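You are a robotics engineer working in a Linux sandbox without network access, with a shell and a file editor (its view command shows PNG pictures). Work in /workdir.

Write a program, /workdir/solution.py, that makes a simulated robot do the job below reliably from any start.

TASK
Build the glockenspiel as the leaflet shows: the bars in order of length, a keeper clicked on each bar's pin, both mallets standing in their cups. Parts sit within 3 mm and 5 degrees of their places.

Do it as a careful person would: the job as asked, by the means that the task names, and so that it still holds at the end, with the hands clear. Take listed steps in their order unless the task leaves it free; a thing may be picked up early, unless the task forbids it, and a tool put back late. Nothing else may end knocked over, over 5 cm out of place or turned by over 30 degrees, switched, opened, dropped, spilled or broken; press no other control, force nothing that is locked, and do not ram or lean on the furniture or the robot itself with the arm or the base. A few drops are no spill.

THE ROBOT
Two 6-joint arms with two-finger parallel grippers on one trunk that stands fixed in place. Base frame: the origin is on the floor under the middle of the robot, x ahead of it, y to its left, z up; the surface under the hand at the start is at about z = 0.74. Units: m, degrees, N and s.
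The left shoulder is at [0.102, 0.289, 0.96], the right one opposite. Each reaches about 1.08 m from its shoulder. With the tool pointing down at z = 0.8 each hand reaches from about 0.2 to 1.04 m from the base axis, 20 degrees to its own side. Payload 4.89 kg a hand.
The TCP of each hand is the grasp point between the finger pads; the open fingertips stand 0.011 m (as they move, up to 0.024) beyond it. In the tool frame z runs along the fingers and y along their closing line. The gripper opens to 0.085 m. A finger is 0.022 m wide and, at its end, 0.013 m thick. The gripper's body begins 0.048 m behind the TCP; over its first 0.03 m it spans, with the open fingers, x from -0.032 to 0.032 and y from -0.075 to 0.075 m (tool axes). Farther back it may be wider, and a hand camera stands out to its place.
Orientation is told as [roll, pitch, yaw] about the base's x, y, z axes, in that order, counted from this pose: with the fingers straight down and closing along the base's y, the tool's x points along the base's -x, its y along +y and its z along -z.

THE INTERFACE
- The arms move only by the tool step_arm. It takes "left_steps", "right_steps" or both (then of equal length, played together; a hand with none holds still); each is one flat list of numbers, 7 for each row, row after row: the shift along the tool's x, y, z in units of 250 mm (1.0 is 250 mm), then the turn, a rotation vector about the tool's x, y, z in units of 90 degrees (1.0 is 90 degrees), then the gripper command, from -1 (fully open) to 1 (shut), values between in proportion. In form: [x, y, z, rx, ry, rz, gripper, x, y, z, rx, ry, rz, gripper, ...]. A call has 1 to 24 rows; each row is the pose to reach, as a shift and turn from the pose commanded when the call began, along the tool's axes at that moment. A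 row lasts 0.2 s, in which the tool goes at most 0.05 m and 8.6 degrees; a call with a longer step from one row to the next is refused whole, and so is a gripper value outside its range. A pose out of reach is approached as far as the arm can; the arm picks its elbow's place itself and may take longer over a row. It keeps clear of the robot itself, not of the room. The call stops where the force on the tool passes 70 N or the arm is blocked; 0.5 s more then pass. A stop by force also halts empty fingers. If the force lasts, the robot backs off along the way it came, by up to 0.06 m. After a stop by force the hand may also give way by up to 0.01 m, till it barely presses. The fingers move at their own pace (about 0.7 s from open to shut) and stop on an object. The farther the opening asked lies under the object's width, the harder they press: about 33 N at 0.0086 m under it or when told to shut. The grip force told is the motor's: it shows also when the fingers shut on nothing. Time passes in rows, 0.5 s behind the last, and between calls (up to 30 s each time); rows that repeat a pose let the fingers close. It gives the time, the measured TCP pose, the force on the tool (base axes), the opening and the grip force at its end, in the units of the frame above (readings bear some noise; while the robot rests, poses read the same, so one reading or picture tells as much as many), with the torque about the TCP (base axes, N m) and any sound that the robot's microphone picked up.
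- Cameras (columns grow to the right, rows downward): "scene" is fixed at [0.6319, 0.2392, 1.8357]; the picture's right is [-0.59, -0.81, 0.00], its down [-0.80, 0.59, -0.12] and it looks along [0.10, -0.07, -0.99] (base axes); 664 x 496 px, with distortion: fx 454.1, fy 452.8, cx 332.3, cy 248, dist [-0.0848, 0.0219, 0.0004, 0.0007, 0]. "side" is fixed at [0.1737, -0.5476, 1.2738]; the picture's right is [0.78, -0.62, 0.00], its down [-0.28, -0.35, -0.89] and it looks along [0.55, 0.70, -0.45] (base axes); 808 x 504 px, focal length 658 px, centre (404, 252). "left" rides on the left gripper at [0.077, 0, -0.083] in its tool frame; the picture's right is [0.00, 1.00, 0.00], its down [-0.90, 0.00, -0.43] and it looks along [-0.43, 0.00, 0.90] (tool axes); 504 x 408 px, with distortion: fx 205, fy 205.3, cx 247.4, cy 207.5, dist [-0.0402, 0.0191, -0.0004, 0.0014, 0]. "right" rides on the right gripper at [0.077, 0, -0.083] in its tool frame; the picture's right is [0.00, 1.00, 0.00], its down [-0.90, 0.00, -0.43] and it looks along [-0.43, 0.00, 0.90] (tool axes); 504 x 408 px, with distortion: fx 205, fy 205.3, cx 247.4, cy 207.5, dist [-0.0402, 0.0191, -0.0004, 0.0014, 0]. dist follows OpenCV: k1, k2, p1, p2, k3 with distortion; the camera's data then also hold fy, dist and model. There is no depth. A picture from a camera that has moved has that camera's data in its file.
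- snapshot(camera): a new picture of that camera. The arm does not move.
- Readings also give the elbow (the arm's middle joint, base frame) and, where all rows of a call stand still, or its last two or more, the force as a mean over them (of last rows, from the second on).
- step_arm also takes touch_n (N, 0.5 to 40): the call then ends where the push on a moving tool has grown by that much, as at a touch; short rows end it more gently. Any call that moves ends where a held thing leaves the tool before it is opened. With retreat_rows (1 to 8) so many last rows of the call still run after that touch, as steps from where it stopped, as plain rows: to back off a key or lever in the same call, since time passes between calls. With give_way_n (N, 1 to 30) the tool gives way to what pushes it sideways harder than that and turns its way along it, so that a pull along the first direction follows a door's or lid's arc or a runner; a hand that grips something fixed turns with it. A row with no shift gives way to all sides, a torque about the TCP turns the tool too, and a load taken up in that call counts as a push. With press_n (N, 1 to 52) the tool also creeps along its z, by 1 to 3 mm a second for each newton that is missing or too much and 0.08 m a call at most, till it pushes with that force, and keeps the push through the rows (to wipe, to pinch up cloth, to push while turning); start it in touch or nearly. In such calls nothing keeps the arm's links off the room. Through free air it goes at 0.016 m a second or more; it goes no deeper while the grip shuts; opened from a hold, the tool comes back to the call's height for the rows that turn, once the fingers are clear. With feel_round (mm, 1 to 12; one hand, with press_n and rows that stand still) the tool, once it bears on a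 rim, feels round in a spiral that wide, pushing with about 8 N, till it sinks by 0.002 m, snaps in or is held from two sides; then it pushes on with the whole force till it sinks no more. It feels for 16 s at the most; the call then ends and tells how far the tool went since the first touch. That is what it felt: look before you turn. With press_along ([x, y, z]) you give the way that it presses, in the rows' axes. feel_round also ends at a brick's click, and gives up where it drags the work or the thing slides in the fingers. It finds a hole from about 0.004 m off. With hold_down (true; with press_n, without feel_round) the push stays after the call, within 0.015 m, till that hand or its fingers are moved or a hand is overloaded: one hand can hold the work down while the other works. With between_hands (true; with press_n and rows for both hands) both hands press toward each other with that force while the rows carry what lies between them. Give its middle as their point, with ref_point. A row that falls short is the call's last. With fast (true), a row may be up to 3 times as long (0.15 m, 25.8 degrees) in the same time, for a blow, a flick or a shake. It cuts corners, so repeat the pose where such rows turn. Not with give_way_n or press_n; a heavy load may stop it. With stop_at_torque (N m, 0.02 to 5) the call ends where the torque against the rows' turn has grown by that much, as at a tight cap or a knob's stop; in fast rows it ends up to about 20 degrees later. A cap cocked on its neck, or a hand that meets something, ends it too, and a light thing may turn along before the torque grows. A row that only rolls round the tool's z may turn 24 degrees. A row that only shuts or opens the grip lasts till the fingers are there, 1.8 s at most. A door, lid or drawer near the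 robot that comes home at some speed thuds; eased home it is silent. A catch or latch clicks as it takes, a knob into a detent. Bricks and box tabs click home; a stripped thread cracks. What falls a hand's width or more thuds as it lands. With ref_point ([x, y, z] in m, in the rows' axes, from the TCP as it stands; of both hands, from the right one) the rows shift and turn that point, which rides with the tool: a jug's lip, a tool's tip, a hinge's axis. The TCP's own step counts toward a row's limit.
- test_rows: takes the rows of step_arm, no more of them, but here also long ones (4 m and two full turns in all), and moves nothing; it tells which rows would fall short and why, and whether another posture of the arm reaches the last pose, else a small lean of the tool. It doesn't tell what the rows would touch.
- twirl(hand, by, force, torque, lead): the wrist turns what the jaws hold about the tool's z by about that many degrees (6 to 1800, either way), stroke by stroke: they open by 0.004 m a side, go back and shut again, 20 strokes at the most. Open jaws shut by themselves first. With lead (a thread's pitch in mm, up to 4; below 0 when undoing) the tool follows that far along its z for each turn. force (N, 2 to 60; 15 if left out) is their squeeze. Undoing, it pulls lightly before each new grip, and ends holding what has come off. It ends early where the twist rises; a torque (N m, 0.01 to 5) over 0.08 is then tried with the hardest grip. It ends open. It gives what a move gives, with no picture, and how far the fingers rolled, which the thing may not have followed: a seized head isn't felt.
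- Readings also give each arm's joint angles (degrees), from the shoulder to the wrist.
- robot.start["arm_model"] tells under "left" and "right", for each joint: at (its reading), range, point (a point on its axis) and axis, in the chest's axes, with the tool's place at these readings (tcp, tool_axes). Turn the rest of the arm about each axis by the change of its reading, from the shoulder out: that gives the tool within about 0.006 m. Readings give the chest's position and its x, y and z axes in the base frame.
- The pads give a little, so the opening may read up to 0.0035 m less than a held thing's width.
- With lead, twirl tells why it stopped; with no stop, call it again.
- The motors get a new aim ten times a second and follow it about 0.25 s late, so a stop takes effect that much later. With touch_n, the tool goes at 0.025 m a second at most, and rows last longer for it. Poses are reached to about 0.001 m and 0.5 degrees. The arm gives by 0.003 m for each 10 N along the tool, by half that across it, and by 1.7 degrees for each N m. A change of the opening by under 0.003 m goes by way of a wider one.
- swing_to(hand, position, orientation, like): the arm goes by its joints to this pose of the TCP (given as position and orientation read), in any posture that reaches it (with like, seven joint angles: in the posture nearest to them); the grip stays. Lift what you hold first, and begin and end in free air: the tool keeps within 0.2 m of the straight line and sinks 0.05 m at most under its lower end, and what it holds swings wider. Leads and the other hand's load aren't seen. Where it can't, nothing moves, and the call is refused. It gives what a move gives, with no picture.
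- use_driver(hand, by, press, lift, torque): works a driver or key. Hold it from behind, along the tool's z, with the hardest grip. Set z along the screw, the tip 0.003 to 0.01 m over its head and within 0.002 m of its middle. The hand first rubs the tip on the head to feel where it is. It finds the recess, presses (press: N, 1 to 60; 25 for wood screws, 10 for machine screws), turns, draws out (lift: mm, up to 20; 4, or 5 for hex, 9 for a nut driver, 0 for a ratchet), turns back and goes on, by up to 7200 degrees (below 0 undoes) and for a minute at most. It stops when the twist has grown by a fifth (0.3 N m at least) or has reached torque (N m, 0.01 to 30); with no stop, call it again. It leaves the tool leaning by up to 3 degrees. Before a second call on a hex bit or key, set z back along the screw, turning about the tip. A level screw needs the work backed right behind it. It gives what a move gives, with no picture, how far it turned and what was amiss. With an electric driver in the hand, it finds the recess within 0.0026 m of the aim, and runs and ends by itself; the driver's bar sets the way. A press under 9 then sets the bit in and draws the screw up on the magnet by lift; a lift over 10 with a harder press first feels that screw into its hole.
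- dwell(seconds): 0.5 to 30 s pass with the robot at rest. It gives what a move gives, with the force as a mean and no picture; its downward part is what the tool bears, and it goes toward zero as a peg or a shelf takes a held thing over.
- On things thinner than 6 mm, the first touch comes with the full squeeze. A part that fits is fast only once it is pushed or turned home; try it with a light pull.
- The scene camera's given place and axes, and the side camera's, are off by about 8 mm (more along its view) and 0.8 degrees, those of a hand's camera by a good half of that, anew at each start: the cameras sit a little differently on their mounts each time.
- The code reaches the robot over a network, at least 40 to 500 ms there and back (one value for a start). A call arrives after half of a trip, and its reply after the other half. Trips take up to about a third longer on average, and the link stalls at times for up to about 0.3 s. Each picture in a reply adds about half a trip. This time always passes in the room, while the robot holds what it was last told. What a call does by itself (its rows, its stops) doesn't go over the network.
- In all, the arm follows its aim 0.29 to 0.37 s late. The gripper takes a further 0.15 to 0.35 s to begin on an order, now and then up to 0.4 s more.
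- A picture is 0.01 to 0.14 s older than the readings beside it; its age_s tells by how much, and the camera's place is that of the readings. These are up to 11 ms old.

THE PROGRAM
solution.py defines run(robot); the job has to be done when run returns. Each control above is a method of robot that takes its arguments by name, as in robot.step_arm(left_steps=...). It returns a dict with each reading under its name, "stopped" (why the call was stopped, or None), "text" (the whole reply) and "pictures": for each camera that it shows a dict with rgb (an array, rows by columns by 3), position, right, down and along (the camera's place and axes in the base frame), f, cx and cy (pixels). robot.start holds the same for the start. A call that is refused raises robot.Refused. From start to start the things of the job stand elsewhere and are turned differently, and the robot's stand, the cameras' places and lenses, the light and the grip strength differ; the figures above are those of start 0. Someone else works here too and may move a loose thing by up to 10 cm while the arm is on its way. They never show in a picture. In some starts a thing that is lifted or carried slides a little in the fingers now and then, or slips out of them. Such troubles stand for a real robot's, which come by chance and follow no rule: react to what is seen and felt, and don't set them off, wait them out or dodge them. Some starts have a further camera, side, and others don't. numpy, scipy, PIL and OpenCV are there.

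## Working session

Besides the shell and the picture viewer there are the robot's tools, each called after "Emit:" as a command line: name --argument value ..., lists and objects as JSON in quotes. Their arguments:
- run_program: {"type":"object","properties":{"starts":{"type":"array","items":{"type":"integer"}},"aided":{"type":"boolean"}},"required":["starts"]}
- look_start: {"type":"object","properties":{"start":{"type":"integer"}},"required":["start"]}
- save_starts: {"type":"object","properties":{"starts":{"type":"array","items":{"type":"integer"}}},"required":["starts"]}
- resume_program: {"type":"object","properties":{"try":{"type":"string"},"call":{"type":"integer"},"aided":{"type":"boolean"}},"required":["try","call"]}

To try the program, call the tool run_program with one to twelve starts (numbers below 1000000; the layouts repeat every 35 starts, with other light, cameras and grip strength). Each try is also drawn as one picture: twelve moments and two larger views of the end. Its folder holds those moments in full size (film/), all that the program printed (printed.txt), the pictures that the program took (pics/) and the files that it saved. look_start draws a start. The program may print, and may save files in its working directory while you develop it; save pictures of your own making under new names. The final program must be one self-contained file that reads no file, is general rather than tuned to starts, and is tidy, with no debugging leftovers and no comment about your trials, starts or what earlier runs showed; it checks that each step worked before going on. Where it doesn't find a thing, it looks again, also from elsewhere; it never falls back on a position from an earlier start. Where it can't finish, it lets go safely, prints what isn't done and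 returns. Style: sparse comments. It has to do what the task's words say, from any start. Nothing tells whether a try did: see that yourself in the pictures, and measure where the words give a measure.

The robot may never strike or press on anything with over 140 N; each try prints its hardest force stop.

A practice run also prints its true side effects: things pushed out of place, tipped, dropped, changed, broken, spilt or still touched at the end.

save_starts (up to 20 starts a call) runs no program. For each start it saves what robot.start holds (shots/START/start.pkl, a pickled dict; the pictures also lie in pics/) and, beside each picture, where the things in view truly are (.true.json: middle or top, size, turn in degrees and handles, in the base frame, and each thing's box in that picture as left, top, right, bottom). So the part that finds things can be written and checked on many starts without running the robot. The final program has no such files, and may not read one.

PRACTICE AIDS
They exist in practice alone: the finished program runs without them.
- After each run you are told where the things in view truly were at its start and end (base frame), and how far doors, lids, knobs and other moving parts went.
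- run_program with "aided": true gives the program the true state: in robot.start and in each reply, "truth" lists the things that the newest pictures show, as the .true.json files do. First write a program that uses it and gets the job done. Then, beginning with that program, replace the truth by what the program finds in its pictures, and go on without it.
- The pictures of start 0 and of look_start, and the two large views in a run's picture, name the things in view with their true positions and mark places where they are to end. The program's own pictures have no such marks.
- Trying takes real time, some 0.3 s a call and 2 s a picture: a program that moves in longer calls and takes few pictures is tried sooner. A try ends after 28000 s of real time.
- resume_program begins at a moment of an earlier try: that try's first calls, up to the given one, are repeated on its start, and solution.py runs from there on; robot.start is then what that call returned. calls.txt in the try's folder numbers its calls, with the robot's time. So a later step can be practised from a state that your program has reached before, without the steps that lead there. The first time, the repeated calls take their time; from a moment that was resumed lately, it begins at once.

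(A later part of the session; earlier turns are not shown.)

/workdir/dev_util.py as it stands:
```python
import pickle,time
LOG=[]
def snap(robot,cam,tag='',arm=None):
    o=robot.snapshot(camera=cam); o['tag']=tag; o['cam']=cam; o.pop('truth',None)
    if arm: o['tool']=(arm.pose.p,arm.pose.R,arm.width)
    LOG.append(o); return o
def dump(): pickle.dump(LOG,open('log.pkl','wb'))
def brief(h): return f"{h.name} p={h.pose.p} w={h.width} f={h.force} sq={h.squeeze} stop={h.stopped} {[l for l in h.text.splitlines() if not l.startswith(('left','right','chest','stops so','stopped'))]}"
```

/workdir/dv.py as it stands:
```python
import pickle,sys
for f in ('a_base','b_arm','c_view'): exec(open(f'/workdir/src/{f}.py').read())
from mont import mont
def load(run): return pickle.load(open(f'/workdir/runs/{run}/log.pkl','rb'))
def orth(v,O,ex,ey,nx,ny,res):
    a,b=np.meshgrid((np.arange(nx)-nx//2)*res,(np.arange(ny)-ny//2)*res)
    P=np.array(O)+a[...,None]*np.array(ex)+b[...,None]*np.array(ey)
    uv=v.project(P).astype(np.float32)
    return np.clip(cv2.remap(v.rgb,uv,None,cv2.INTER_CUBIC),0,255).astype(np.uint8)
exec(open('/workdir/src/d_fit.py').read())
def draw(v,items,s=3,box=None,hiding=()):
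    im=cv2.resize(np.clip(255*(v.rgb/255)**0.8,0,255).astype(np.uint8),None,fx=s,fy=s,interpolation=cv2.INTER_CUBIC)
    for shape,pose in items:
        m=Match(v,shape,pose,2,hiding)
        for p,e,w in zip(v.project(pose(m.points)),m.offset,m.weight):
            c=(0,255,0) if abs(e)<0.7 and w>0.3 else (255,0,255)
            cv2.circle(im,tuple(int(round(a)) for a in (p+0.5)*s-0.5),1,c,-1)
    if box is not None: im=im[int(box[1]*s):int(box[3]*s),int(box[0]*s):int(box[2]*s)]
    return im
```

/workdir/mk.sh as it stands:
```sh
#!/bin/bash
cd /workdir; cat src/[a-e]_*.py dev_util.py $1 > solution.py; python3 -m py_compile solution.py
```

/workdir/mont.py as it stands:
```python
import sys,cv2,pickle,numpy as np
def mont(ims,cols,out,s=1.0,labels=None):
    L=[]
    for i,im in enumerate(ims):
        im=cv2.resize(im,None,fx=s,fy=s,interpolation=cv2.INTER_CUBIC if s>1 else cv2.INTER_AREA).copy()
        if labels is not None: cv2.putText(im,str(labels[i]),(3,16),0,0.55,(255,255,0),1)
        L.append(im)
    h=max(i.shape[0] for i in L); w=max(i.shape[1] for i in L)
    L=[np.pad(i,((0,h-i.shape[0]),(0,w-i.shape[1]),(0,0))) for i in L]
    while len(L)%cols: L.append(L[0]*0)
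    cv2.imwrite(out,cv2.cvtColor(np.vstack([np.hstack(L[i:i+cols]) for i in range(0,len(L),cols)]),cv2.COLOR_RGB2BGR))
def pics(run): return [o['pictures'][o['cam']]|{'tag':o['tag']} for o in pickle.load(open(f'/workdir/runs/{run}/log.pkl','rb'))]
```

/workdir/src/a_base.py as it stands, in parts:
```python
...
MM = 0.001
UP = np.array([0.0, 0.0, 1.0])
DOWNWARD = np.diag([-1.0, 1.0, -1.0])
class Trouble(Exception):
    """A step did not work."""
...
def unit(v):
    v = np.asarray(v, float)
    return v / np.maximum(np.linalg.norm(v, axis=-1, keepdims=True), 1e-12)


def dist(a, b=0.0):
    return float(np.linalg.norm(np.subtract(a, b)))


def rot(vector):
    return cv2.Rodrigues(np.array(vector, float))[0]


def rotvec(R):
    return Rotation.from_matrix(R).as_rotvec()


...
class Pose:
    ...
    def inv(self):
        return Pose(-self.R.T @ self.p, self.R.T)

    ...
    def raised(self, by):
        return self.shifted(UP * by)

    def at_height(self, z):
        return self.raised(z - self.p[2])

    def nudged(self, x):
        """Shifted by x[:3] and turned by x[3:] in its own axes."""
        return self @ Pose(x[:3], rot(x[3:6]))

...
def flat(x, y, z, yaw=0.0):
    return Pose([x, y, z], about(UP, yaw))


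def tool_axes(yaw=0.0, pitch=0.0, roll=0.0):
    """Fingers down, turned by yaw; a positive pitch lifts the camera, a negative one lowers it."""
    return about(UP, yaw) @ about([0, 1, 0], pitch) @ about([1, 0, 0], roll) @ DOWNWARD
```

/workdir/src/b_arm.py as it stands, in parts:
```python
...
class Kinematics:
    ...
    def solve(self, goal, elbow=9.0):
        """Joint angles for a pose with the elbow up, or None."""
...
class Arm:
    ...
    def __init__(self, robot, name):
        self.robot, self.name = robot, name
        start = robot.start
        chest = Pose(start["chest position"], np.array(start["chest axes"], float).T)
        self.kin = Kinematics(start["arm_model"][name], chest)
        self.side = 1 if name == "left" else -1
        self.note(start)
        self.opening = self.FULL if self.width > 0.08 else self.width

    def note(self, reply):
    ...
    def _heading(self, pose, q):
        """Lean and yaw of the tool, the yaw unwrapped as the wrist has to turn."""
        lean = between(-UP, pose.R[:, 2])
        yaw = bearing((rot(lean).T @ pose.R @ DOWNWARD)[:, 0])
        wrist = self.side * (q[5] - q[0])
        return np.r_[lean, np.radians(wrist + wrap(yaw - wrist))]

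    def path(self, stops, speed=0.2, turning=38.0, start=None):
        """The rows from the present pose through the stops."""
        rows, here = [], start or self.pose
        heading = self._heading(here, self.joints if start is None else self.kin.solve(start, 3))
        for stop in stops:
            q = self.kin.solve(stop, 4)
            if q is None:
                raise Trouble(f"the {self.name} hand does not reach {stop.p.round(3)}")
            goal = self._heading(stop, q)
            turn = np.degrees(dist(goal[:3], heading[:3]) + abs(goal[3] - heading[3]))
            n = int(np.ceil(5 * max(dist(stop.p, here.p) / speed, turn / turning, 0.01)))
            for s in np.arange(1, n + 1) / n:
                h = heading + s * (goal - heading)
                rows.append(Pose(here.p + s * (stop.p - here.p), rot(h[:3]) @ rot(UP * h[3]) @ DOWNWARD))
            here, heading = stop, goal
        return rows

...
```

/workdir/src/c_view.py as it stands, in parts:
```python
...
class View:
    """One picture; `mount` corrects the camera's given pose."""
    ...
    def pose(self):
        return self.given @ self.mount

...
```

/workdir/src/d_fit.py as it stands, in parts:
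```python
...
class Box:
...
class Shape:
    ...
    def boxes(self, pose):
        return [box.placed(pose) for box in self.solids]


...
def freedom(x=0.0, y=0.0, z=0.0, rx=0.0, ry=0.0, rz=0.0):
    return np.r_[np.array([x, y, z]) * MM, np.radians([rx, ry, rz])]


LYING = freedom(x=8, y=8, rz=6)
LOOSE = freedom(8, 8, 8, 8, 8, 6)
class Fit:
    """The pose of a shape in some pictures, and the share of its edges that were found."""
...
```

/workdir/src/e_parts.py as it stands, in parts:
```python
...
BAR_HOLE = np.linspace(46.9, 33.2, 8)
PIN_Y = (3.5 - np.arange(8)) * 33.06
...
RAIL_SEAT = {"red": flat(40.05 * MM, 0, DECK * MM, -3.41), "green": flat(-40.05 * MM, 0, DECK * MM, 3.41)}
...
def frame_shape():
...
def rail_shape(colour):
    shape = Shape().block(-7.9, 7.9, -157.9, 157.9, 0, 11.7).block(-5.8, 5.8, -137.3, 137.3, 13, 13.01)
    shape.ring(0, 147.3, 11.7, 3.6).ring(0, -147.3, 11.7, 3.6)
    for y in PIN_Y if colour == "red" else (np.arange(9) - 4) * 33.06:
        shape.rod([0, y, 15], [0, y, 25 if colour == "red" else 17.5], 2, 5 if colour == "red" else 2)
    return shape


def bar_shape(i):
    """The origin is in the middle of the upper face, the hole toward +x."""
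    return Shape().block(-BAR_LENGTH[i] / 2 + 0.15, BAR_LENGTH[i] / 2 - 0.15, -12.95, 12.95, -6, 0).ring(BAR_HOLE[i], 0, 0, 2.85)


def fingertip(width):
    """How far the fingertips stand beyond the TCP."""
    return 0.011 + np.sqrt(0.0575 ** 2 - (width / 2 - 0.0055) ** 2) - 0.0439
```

Emit:
run_program --starts '[17]' --aided true

```text
start 17: the program ran to its end; ended at 152 s after 109 calls; force stops 0; side effects: none; picture: runs/008_start17/film.png
truly, at the start (base frame, m): glockenspiel frame middle [0.655, 0.171, 0.772], turned -90.0 degrees; red felt rail middle [0.78, 0.175, 0.767], turned -90.0 degrees; green felt rail middle [0.829, 0.195, 0.762], turned -96.0 degrees; red note bar middle [0.66, -0.179, 0.764], turned -90.0 degrees; orange note bar middle [0.66, -0.065, 0.764], turned -90.0 degrees; yellow note bar middle [0.66, -0.236, 0.764], turned -90.0 degrees; green note bar middle [0.66, -0.122, 0.764], turned -90.0 degrees; teal note bar middle [0.838, -0.122, 0.764], turned -90.0 degrees; blue note bar middle [0.838, -0.236, 0.764], turned -90.0 degrees; purple note bar middle [0.838, -0.065, 0.764], turned -90.0 degrees; white note bar middle [0.838, -0.179, 0.764], turned -90.0 degrees; mallet middle [0.741, -0.297, 0.767], turned -90.0 degrees; mallet middle [0.741, -0.347, 0.767], turned -90.0 degrees; bar keeper middle [0.938, 0.376, 0.746], turned 36.0 degrees; bar keeper middle [0.922, 0.231, 0.746], turned -158.0 degrees; bar keeper middle [0.743, 0.058, 0.758], turned -29.0 degrees
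truly, at the end (base frame, m): glockenspiel frame middle [0.655, 0.171, 0.772], turned -90.0 degrees; red felt rail middle [0.78, 0.175, 0.767], turned -90.0 degrees; green felt rail middle [0.829, 0.195, 0.762], turned -96.0 degrees; red note bar middle [0.66, -0.179, 0.764], turned -90.0 degrees; orange note bar middle [0.66, -0.065, 0.764], turned -90.0 degrees; yellow note bar middle [0.66, -0.236, 0.764], turned -90.0 degrees; green note bar middle [0.66, -0.122, 0.764], turned -90.0 degrees; teal note bar middle [0.838, -0.122, 0.764], turned -90.0 degrees; blue note bar middle [0.838, -0.236, 0.764], turned -90.0 degrees; purple note bar middle [0.838, -0.065, 0.764], turned -90.0 degrees; white note bar middle [0.838, -0.179, 0.764], turned -90.0 degrees; mallet middle [0.741, -0.297, 0.767], turned -90.0 degrees; mallet middle [0.741, -0.347, 0.767], turned -90.0 degrees; bar keeper middle [0.938, 0.376, 0.746], turned 36.0 degrees; bar keeper middle [0.922, 0.231, 0.746], turned -158.0 degrees; bar keeper middle [0.743, 0.058, 0.758], turned -29.0 degrees
```

```bash
cd /workdir; cat > t.py <<'E'
from dv import *
import glob
np.set_printoptions(suppress=True,precision=1,linewidth=190)
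rec=pickle.load(open(glob.glob('runs/008*/log.pkl')[0],'rb'))
D={}
for tag,p,R,mp,mR in rec:
    rad=unit([p[0]-0.06,p[1]-0.42,0]); side=np.cross(UP,rad); e=(mp-p)*1e3
    D.setdefault(tag,[]).append([e@rad,e@side,e[2],np.degrees(rotvec(mR@R.T)[2])])
for k,v in D.items():
    v=np.array(v); print(k,'mean',v.mean(0),'std',v.std(0).round(2).tolist())
    if k in('creep',): print(v.T)
E
python3 t.py
```

```text
fast mean [-1.   0.3 -0.  -0. ] std [1.38, 1.51, 1.33, 0.12]
straight mean [-0.6  0.1 -0.1 -0. ] std [0.73, 0.55, 0.47, 0.13]
on0 mean [-0.7  0.2  0.7 -0. ] std [0.51, 0.59, 0.42, 0.13]
diag mean [-0.5  0.1  0.1  0.1] std [0.4, 0.45, 0.55, 0.12]
on1 mean [-0.8 -0.3  0.3  0. ] std [0.43, 0.58, 0.64, 0.14]
diagease mean [-0.5 -0.7  0.3  0. ] std [0.35, 0.35, 0.33, 0.12]
on2 mean [-0.7 -0.6 -0.3  0. ] std [0.41, 0.37, 0.69, 0.12]
dither mean [-0.9  0.1  0.3 -0.1] std [0.31, 0.69, 0.11, 0.08]
on3 mean [-0.8  0.   0.1 -0.1] std [0.81, 0.44, 0.57, 0.08]
creep mean [-1.   0.3 -0.1 -0.1] std [0.47, 0.52, 0.6, 0.0]
[[-1.4 -1.2 -1.  -1.1 -0.9 -0.9 -0.6 -0.8 -0.8 -0.7 -1.5 -1.2 -1.6 -1.9 -1.9 -1.9 -1.9 -0.1 -0.2 -1.3 -0.5 -0.5 -0.6 -0.8 -0.8 -0.6 -0.8 -0.9 -0.9 -0.7 -0.7 -0.7 -0.8 -0.7 -0.7 -0.7]
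 [-0.3  0.5  1.1  0.8  1.3  0.9  1.2  0.8  0.4  0.  -0.1  0.5 -0.1 -0.6 -0.2  0.2  0.6 -0.5 -0.2  0.7 -0.2  0.2  0.6  0.1  0.1  0.8  0.9  1.   1.  -0.  -0.  -0.  -0.1 -0.2 -0.2 -0.2]
 [ 1.   0.8  0.7  0.7  0.7  0.7  0.7 -0.4 -0.4 -0.4  0.  -0.1  0.  -0.1 -0.1 -0.1 -0.1 -1.  -1.   0.1 -1.   0.1 -1.   0.3  0.7  0.6 -0.6 -0.1  0.3 -0.7 -0.2  0.1 -0.5 -1.2 -0.8 -0.4]
 [-0.1 -0.1 -0.1 -0.1 -0.1 -0.1 -0.1 -0.1 -0.1 -0.1 -0.1 -0.1 -0.1 -0.1 -0.1 -0.1 -0.1 -0.1 -0.1 -0.1 -0.1 -0.1 -0.1 -0.1 -0.1 -0.1 -0.1 -0.1 -0.1 -0.1 -0.1 -0.1 -0.1 -0.1 -0.1 -0.1]]
```

```bash
cd /workdir; python3 - <<'E'
s=open('src/b_arm.py').read()
i=s.index('    def path(')
s=s[:i]+'''    def path(self, stops, speed=0.2, turning=38.0):
        """The rows from the commanded pose through the stops, slowing down at the end."""
        rows, here = [], self.aim
        heading = self._heading(here, self.joints)
        for stop in stops:
            q = self.kin.solve(stop, 4)
            if q is None:
                raise Trouble(f"the {self.name} hand does not reach {stop.p.round(3)}")
            goal = self._heading(stop, q)
            turn = np.degrees(dist(goal[:3], heading[:3]) + abs(goal[3] - heading[3]))
            n = int(np.ceil(5 * max(dist(stop.p, here.p) / speed, turn / turning, 0.01)))
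            shares = list(np.arange(1, n + 1) / n)
            if stop is stops[-1] and (dist(stop.p, here.p) / n > 8 * MM or turn / n > 2):
                shares[-1:] = [1 - 0.35 / n, 1 - 0.08 / n, 1.0]
            for s in shares:
                h = heading + s * (goal - heading)
                rows.append(Pose(here.p + s * (stop.p - here.p), rot(h[:3]) @ rot(UP * h[3]) @ DOWNWARD))
            here, heading = stop, goal
        return rows

    def play(self, rows, **options):
        """Runs the rows; False if the call ended early."""
        grip = float(np.clip(1 - 2 * self.opening / self.FULL, -1, 1))
        while rows:
            part, rows, steps = rows[:24], rows[24:], []
            for row in part:
                change = self.aim.inv() @ row
                steps += [*(change.p / 0.25), *(rotvec(change.R) / (np.pi / 2)), grip]
            self.note(self.robot.step_arm(**{f"{self.name}_steps": [float(s) for s in steps]}, **options))
            self.aim = part[-1]
            if self.stopped or "out of reach" in self.text or "press_n" in options:
                self.aim = self.pose
                return False
        # The commanded pose is not told; in free air the readings scatter about it.
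        off = self.aim.inv() @ self.pose
        if dist(self.force) < 3:
            share = 1.0 if dist(off.p) > 5 * MM else 0.25
            self.aim = self.aim.nudged(share * np.r_[off.p, rotvec(off.R)])
        return True

    def move(self, *stops, speed=0.2, turning=38.0, **options):
        return self.play(self.path(stops, speed, turning), **options)

    def grip(self, opening):
        self.opening = opening
        self.play([self.aim])


'''
s=s.replace("        self.note(start)\n","        self.note(start)\n        self.aim = self.pose\n")
open('src/b_arm.py','w').write(s)
E
cat > e5h.py <<'E'
MT={'left':[1.53e-3,-0.5e-3,-14.61e-3,*np.radians([0.82,-0.19,-0.39])],'right':[-1.06e-3,-4.38e-3,-3.56e-3,*np.radians([0.32,0.11,0.16])]}
np.set_printoptions(suppress=True,precision=4,linewidth=170)
def look(h,tag=''):
    o=snap(h.robot,h.name,tag,h); v=View(o['pictures'][h.name],Pose().nudged(np.array(MT[h.name]))); v.tool=h.pose; return v
def fingers(h):
    t=fingertip(h.width)*1e3; w=h.width*500
    return [Box([-12,s*w,t],[14,s*(w+16),-50],h.pose) for s in (1,-1)]+[Box([-40,-75,-48],[40,75,-100],h.pose)]
def ps(P): return f"{(P.p*1e3).round(1)} yaw {P.yaw:.2f} rv {np.degrees(rotvec(P.R)).round(2)}"
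def brief(h): return f"{(h.pose.p*1e3).round(1)} w={h.width} f={h.force} sq={h.squeeze} stop={(h.stopped or '')[:70]} {[l for l in h.text.splitlines() if not l.startswith(('left','right','chest','stops so','stopped','t:'))]}"
def to(h,G,n,speed=0.01,**k):
    ok=h.move(G,speed=speed,touch_n=n,**k); print('  to',ok,'err',((h.pose.p-G.p)*1e3).round(1),brief(h)); return ok
def cam_at(target,yaw,pitch,d,roll=0):
    R=tool_axes(yaw,pitch,roll); u=unit([-0.3,0,0.95]); return Pose(np.array(target)-R@(np.array([0.077,0,-0.083])+d*u),R)
def fit(sh,P,h,tag,spread=LYING,hid=(),v=None):
    f=Fit(sh,P,[v or look(h,tag)],spread,hiding=fingers(h)+list(hid)); print(tag,ps(f.pose),'share %.2f'%f.share,f.count,(f.doubt*1e3).round(2)); return f.pose
E
cat > e5.py <<'E'
def run(robot):
    L=Arm(robot,'left'); Rr=Arm(robot,'right')
    Rr.move(Pose([0.5,-0.45,1.0],tool_axes()))
    L.move(cam_at([0.70,0.18,0.77],0,10,0.24)); v=look(L)
    F=fit(frame_shape(),flat(0.6555,0.189,0.752),L,'frame',v=v)
    R={c:fit(rail_shape(c),P,L,c,v=v) for c,P in (('red',flat(0.7805,0.174,0.752)),('green',flat(0.8298,0.194,0.752,-6.3)))}
    for c in ('red','green'):
        G=R[c]@Pose([0,0,0.0025+fingertip(0.016)],tool_axes(90)); L.opening=0.026
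        L.move(G.raised(0.06),G.raised(0.03)); P=fit(rail_shape(c),R[c],L,'pre'); G=P@Pose([0,0,0.0025+fingertip(0.016)],tool_axes(90))
        to(L,G,6,0.025); L.grip(0); print('grip',brief(L)); rel=L.pose.inv()@P
        S=F@RAIL_SEAT[c]; L.move(G.raised(0.06),(S@rel.inv()).raised(0.03),(S@rel.inv()).raised(0.018)); v=look(L,'hover')
        P=fit(rail_shape(c),L.pose@rel,L,'held',freedom(1,3,2,2,1,1),v=v); rel=L.pose.inv()@P; print('rel',ps(rel))
        F=fit(frame_shape(),F,L,'frame',hid=rail_shape(c).boxes(P),v=v); S=F@RAIL_SEAT[c]; G=S@rel.inv()
        to(L,G.raised(0.012),6); to(L,G.raised(-0.002),6,0.007); L.grip(0.026); print(brief(L)); L.move(G.raised(0.06))
        L.move(cam_at([0.66,0.18,0.78],0,10,0.2)); v=look(L,'after')
        R[c]=fit(rail_shape(c),S,L,'seated',LOOSE,v=v); print('  off',ps(S.inv()@R[c])); F=fit(frame_shape(),F,L,'frame',hid=rail_shape(c).boxes(R[c]),v=v)
    placed=[]
    for i,(x,y) in enumerate([(0.6605,-0.180),(0.6605,-0.066),(0.6605,-0.237)]):
        sh=bar_shape(i); P=flat(x,y,0.767); g=Pose([0,0,fingertip(0.026)-0.005],tool_axes(0,0)); G=P@g; L.opening=0.036
        L.move(L.aim.at_height(0.86),G.at_height(0.86),G.raised(0.03)); P=fit(sh,P,L,'bar'); G=P@g
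        to(L,G,6,0.025); L.grip(0); print('grip',brief(L)); rel=L.pose.inv()@P
        def seat():
            pin=R['red']([0,PIN_Y[i]*MM,0]); return flat(*pin[:2],0.752+(30+13.5+6)*MM,F.yaw)@Pose([-BAR_HOLE[i]*MM,0,0])
        G=seat()@rel.inv(); L.move(L.aim.raised(0.08),G.raised(0.04),G.raised(0.022)); v=look(L,'hover')
        P=fit(sh,L.pose@rel,L,'held',freedom(3,1,2,1,2,1),v=v); rel=L.pose.inv()@P; print('rel',ps(rel))
        R['red']=fit(rail_shape('red'),R['red'],L,'rail',freedom(2,2,0,0,0,0.5),hid=sh.boxes(P)+placed,v=v); G=seat()@rel.inv()
        to(L,G.raised(0.017),5); to(L,G.raised(0.006 if i else -0.002),4,0.007); L.grip(0.034); print(brief(L)); L.move(G.raised(0.05))
        P=fit(sh,seat(),L,'seated',LOOSE); print('  off',ps(seat().inv()@P)); placed+=sh.boxes(P)
    dump()
E
cat e5h.py e5.py > t5.py; ./mk.sh t5.py
```

```text
(no output)
```

Emit:
run_program --starts '[17]' --aided true

```text
start 17: the program ran to its end; ended at 123 s after 64 calls; force stops 0; side effects: none; picture: runs/009_start17/film.png
truly, at the start (base frame, m): glockenspiel frame middle [0.655, 0.171, 0.772], turned -90.0 degrees; red felt rail middle [0.78, 0.175, 0.767], turned -90.0 degrees; green felt rail middle [0.829, 0.195, 0.762], turned -96.0 degrees; red note bar middle [0.66, -0.179, 0.764], turned -90.0 degrees; orange note bar middle [0.66, -0.065, 0.764], turned -90.0 degrees; yellow note bar middle [0.66, -0.236, 0.764], turned -90.0 degrees; green note bar middle [0.66, -0.122, 0.764], turned -90.0 degrees; teal note bar middle [0.838, -0.122, 0.764], turned -90.0 degrees; blue note bar middle [0.838, -0.236, 0.764], turned -90.0 degrees; purple note bar middle [0.838, -0.065, 0.764], turned -90.0 degrees; white note bar middle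 [0.838, -0.179, 0.764], turned -90.0 degrees; mallet middle [0.741, -0.297, 0.767], turned -90.0 degrees; mallet middle [0.741, -0.347, 0.767], turned -90.0 degrees; bar keeper middle [0.938, 0.376, 0.746], turned 36.0 degrees; bar keeper middle [0.922, 0.231, 0.746], turned -158.0 degrees; bar keeper middle [0.743, 0.058, 0.758], turned -29.0 degrees
truly, at the end (base frame, m): glockenspiel frame middle [0.655, 0.171, 0.772], turned -90.0 degrees; red felt rail middle [0.665, 0.186, 0.78], turned -93.0 degrees; green felt rail middle [0.635, 0.196, 0.79], turned -88.0 degrees; red note bar middle [0.724, 0.075, 0.782], turned -62.0 degrees; orange note bar middle [0.664, 0.272, 0.799], turned -90.0 degrees; yellow note bar middle [0.662, 0.239, 0.799], turned -90.0 degrees; green note bar middle [0.66, -0.122, 0.764], turned -90.0 degrees; teal note bar middle [0.838, -0.122, 0.764], turned -90.0 degrees; blue note bar middle [0.838, -0.236, 0.764], turned -90.0 degrees; purple note bar middle [0.838, -0.065, 0.764], turned -90.0 degrees; white note bar middle [0.838, -0.179, 0.764], turned -90.0 degrees; mallet middle [0.741, -0.297, 0.767], turned -90.0 degrees; mallet middle [0.741, -0.347, 0.767], turned -90.0 degrees; bar keeper middle [0.938, 0.376, 0.746], turned 36.0 degrees; bar keeper middle [0.922, 0.231, 0.746], turned -158.0 degrees; bar keeper middle [0.743, 0.058, 0.758], turned -29.0 degrees
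6 rv [  0.21 178.76   0.23]
rail [703.  188.4 780.9] yaw -2.38 rv [ -0.58 -18.59  -2.39] share 0.31 151 [0.23 0.52 0.   0.   0.   2.52]
  to True err [ 0.2 -2.4  0.6] [661.1 302.5 839.3] w=0.0 f=[-0.4  0.6 -0.7] sq=20.8 stop= []
  to True err [ 0.9 -1.6  0.5] [661.8 303.3 820.2] w=0.0 f=[-0.5  0.8  2.7] sq=21.5 stop= []
[661.9 303.1 819.1] w=0.034 f=[-0.4 -0.2  0.1] sq=0.0 stop= []
seated [656.6 307.4 804.1] yaw 0.95 rv [ 4.16 -2.77  1.05] share 0.22 70 [  1.02   0.31   2.44 130.41  78.15   7.56]
  off [-4.5  3.4  2.6] yaw 0.95 rv [ 4.16 -2.77  1.05]
bar [660.9 -66.2 767. ] yaw -0.13 rv [ 0.    0.   -0.13] share 0.94 63 [0.23 0.13 0.   0.   0.   3.07]
  to True err [-0.9 -0.3  0.2] [660.  -66.5 786.3] w=0.0362 f=[ 0.8 -0.1 -0.8] sq=0.0 stop= []
grip [660.1 -66.5 786.4] w=0.0261 f=[ 0.6 -1.1  0.6] sq=27.1 stop= []
held [661.5 270.  824.3] yaw -0.51 rv [-0.05 -0.9  -0.51] share 0.91 30 [ 0.18  0.31  1.36 17.45 24.99  5.68]
rel [-0.9 -1.1 19.2] yaw -179.80 rv [ -0.32 179.1    0.39]
rail [703.5 188.3 781.1] yaw -2.63 rv [ -0.54 -18.6   -2.63] share 0.25 127 [0.24 0.42 0.   0.   0.   2.53]
  to True err [-0.1  0.8 -0.9] [661.7 272.7 836.9] w=0.0261 f=[ 0.  -0.7 -0.5] sq=26.4 stop= []
  to True err [ 0.4 -0.4  0.1] [662.2 271.5 826.9] w=0.0261 f=[-0.6 -0.6 -0.3] sq=26.8 stop= []
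[662.2 271.5 827. ] w=0.0341 f=[-0.3  0.2 -0.6] sq=0.1 stop= []
seated [664.2 270.6 801.9] yaw 0.14 rv [0.28 4.47 0.13] share 0.96 64 [  2.23   0.17   1.57 123.6   33.3    2.86]
  off [ 1.8 -0.2  0.4] yaw 0.14 rv [0.28 4.47 0.13]
bar [ 660.9 -237.1  767. ] yaw -0.06 rv [ 0.    0.   -0.06] share 0.96 66 [0.2  0.13 0.   0.   0.   3.07]
  to True err [ 0.9 -0.1  0.1] [ 661.8 -237.2  786.2] w=0.0363 f=[-0.3  0.2 -0.2] sq=0.0 stop= []
grip [ 661.9 -237.2  786.3] w=0.0263 f=[ 1.3 -1.4  1.7] sq=26.6 stop= []
held [662.8 238.3 824.8] yaw -0.38 rv [-0.07 -0.64 -0.38] share 0.82 30 [ 0.23  0.31  1.34 17.45 25.64  6.1 ]
rel [ 1.2 -0.6 19. ] yaw -179.92 rv [ -0.13 179.26   0.11]
rail [704.3 189.1 781.3] yaw -2.93 rv [ -0.49 -18.6   -2.91] share 0.23 141 [0.24 0.47 0.   0.   0.   2.2 ]
  to True err [-1.  -0.1 -1.4] [664.3 239.  836.1] w=0.0263 f=[-0.4 -0.7 -1.2] sq=26.9 stop= []
  to True err [-0.9 -0.4 -0.4] [664.4 238.7 826.1] w=0.0263 f=[ 0.3 -0.2  1.4] sq=26.6 stop= []
[664.4 238.7 826.1] w=0.0341 f=[-0.2 -0.1  0. ] sq=0.0 stop= []
seated [663.1 237.6 801.8] yaw 0.15 rv [2.04 4.49 0.07] share 0.96 68 [  2.05   0.16   1.73 122.12  32.07   3.09]
  off [-0.8 -0.9  0.3] yaw 0.15 rv [2.04 4.49 0.07]
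```

```bash
cd /workdir; head -44 runs/009*/printed.txt | cut -c1-200
```

```text
frame [656.  188.9 752. ] yaw 0.00 rv [0. 0. 0.] share 0.98 349 [0.09 0.11 0.   0.   0.   0.7 ]
red [781.1 173.6 752. ] yaw -0.07 rv [ 0.    0.   -0.07] share 0.86 156 [0.2  0.19 0.   0.   0.   2.13]
green [830.  193.8 752. ] yaw -6.37 rv [ 0.    0.   -6.37] share 0.86 48 [0.32 0.63 0.   0.   0.   5.4 ]
pre [780.7 175.7 752. ] yaw -0.01 rv [ 0.    0.   -0.01] share 0.81 118 [0.13 0.31 0.   0.   0.   1.67]
  to True err [-0.9 -0.2  0.8] [779.8 175.5 779.8] w=0.0254 f=[ 0.   0.1 -0.2] sq=0.0 stop= []
grip [779.9 175.5 779.8] w=0.0162 f=[ 0.4 -0.2 -0.1] sq=26.7 stop= []
held [695.6 191.9 797.1] yaw -3.16 rv [ 0.89  0.43 -3.16] share 0.80 86 [ 0.25  0.44  1.54 19.69 12.17  1.95]
rel [-2.7 -0.5 29.6] yaw -89.74 rv [-127.51  126.92   -1.14]
frame [655.5 189.3 752. ] yaw -0.00 rv [ 0.  0. -0.] share 0.74 67 [0.19 0.24 0.   0.   0.   2.28]
  to True err [0.2 0.9 0.5] [694.8 187.8 824.2] w=0.0162 f=[0.1 0.1 0. ] sq=26.8 stop= []
  to False err [ 0.8 -0.1 10.3] [695.4 186.8 820. ] w=0.0162 f=[0.2 1.  2. ] sq=26.9 stop=stopped in row 7 (left hand): the force on the tool changed by as much []
[694.7 187.5 819.8] w=0.0261 f=[-0.1  0.1  0. ] sq=0.3 stop= []
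seated [700.8 188.6 780.1] yaw -3.01 rv [ -0.48 -18.6   -2.99] share 0.44 227 [ 0.46  1.06  0.61 11.49 26.7   1.55]
  off [ 5.3 -0.4 -1.9] yaw 0.40 rv [  0.07 -18.6    0.39]
frame [655.8 188.7 752. ] yaw -0.02 rv [ 0.    0.   -0.02] share 0.91 313 [0.09 0.12 0.   0.   0.   0.71]
pre [829.7 192.6 752. ] yaw -6.35 rv [ 0.    0.   -6.35] share 0.82 88 [0.15 2.89 0.   0.   0.   1.85]
  to True err [-1.3 -0.  -0.3] [828.4 192.6 778.7] w=0.0261 f=[-0.1  0.  -0.1] sq=0.0 stop= []
grip [828.5 192.6 778.8] w=0.0159 f=[0.1 0.4 0.5] sq=26.8 stop= []
held [614.9 185.1 798.9] yaw 3.33 rv [0.68 0.6  3.33] share 0.66 57 [ 0.29  2.92  1.61 23.02 16.57  2.7 ]
rel [ 3.9 -0.6 29.1] yaw -89.74 rv [-127.31  126.72   -1.63]
frame [655.6 188.5 752. ] yaw -0.07 rv [ 0.    0.   -0.07] share 0.94 69 [0.16 0.21 0.   0.   0.   1.97]
  to True err [-0.3 -0.   0.3] [614.2 192.9 823.3] w=0.0159 f=[-0.6  0.2 -1.1] sq=26.5 stop= []
  to False err [0.8 0.9 9.7] [615.3 193.8 818.7] w=0.0159 f=[ 0.1 -0.2 -0.5] sq=26.3 stop=stopped in row 7 (left hand): the force on the tool changed by as much []
[614.7 193.1 818.8] w=0.0261 f=[0.9 0.2 0.1] sq=0.0 stop= []
seated [614.7 190.6 784.9] yaw 3.58 rv [-1.22  2.95  3.61] share 0.76 190 [ 0.67  1.16  0.37 11.58 53.45  1.  ]
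  off [-0.8  2.1  2.9] yaw 0.24 rv [-1.14  2.98  0.27]
frame [655.7 188.8 752. ] yaw 0.00 rv [0. 0. 0.] share 0.91 318 [0.09 0.11 0.   0.   0.   0.71]
bar [ 660.4 -180.2  767. ] yaw -0.11 rv [ 0.    0.   -0.11] share 0.95 61 [0.21 0.13 0.   0.   0.   2.8 ]
  to True err [-0.4 -0.5  0.1] [ 660.  -180.7  786.2] w=0.0359 f=[ 0.  -0.5 -1.3] sq=0.0 stop= []
grip [ 659.9 -180.7  786.3] w=0.0259 f=[-0.6  0.6  1.6] sq=27.0 stop= []
held [662.6  84.  842.7] yaw -0.26 rv [-0.35 -1.14 -0.26] share 0.08 30 [ 3.    0.59  1.77 17.45 31.06 10.59]
rel [-0.6 -1.  20.2] yaw 179.86 rv [  0.21 178.76   0.23]
rail [703.  188.4 780.9] yaw -2.38 rv [ -0.58 -18.59  -2.39] share 0.31 151 [0.23 0.52 0.   0.   0.   2.52]
  to True err [ 0.2 -2.4  0.6] [661.1 302.5 839.3] w=0.0 f=[-0.4  0.6 -0.7] sq=20.8 stop= []
  to True err [ 0.9 -1.6  0.5] [661.8 303.3 820.2] w=0.0 f=[-0.5  0.8  2.7] sq=21.5 stop= []
[661.9 303.1 819.1] w=0.034 f=[-0.4 -0.2  0.1] sq=0.0 stop= []
seated [656.6 307.4 804.1] yaw 0.95 rv [ 4.16 -2.77  1.05] share 0.22 70 [  1.02   0.31   2.44 130.41  78.15   7.56]
  off [-4.5  3.4  2.6] yaw 0.95 rv [ 4.16 -2.77  1.05]
bar [660.9 -66.2 767. ] yaw -0.13 rv [ 0.    0.   -0.13] share 0.94 63 [0.23 0.13 0.   0.   0.   3.07]
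  to True err [-0.9 -0.3  0.2] [660.  -66.5 786.3] w=0.0362 f=[ 0.8 -0.1 -0.8] sq=0.0 stop= []
grip [660.1 -66.5 786.4] w=0.0261 f=[ 0.6 -1.1  0.6] sq=27.1 stop= []
held [661.5 270.  824.3] yaw -0.51 rv [-0.05 -0.9  -0.51] share 0.91 30 [ 0.18  0.31  1.36 17.45 24.99  5.68]
rel [-0.9 -1.1 19.2] yaw -179.80 rv [ -0.32 179.1    0.39]
rail [703.5 188.3 781.1] yaw -2.63 rv [ -0.54 -18.6   -2.63] share 0.25 127 [0.24 0.42 0.   0.   0.   2.53]
```

```bash
cd /workdir; sed -n 30,42p runs/009*/calls.txt | cut -c1-200; ls runs/009*/film; python3 - <<'E'
from mont import *
P=pics('009_start17'); print([(i,p['tag']) for i,p in enumerate(P)])
mont([P[i]['rgb'] for i in (1,2,3,7,8,11)],3,'my/a.png',1.25,(1,2,3,7,8,11))
E
```

```text
30 51.2 s step_arm
31 52.5 s step_arm
32 55.2 s step_arm
33 55.4 s snapshot
34 61.0 s step_arm
35 66.4 s step_arm
36 71.9 s step_arm
37 77.3 s step_arm
38 81.0 s step_arm
39 84.5 s step_arm
40 86.0 s step_arm
41 87.5 s step_arm
42 87.5 s snapshot
00_0s.png
01_12s.png
02_19s.png
03_31s.png
04_45s.png
05_61s.png
06_66s.png
07_77s.png
08_91s.png
09_105s.png
10_111s.png
11_123s.png
[(0, ''), (1, 'pre'), (2, 'hover'), (3, 'after'), (4, 'pre'), (5, 'hover'), (6, 'after'), (7, 'bar'), (8, 'hover'), (9, 'seated'), (10, 'bar'), (11, 'hover'), (12, 'seated'), (13, 'bar'), (14, 'hover'), (15, 'seated')]
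```

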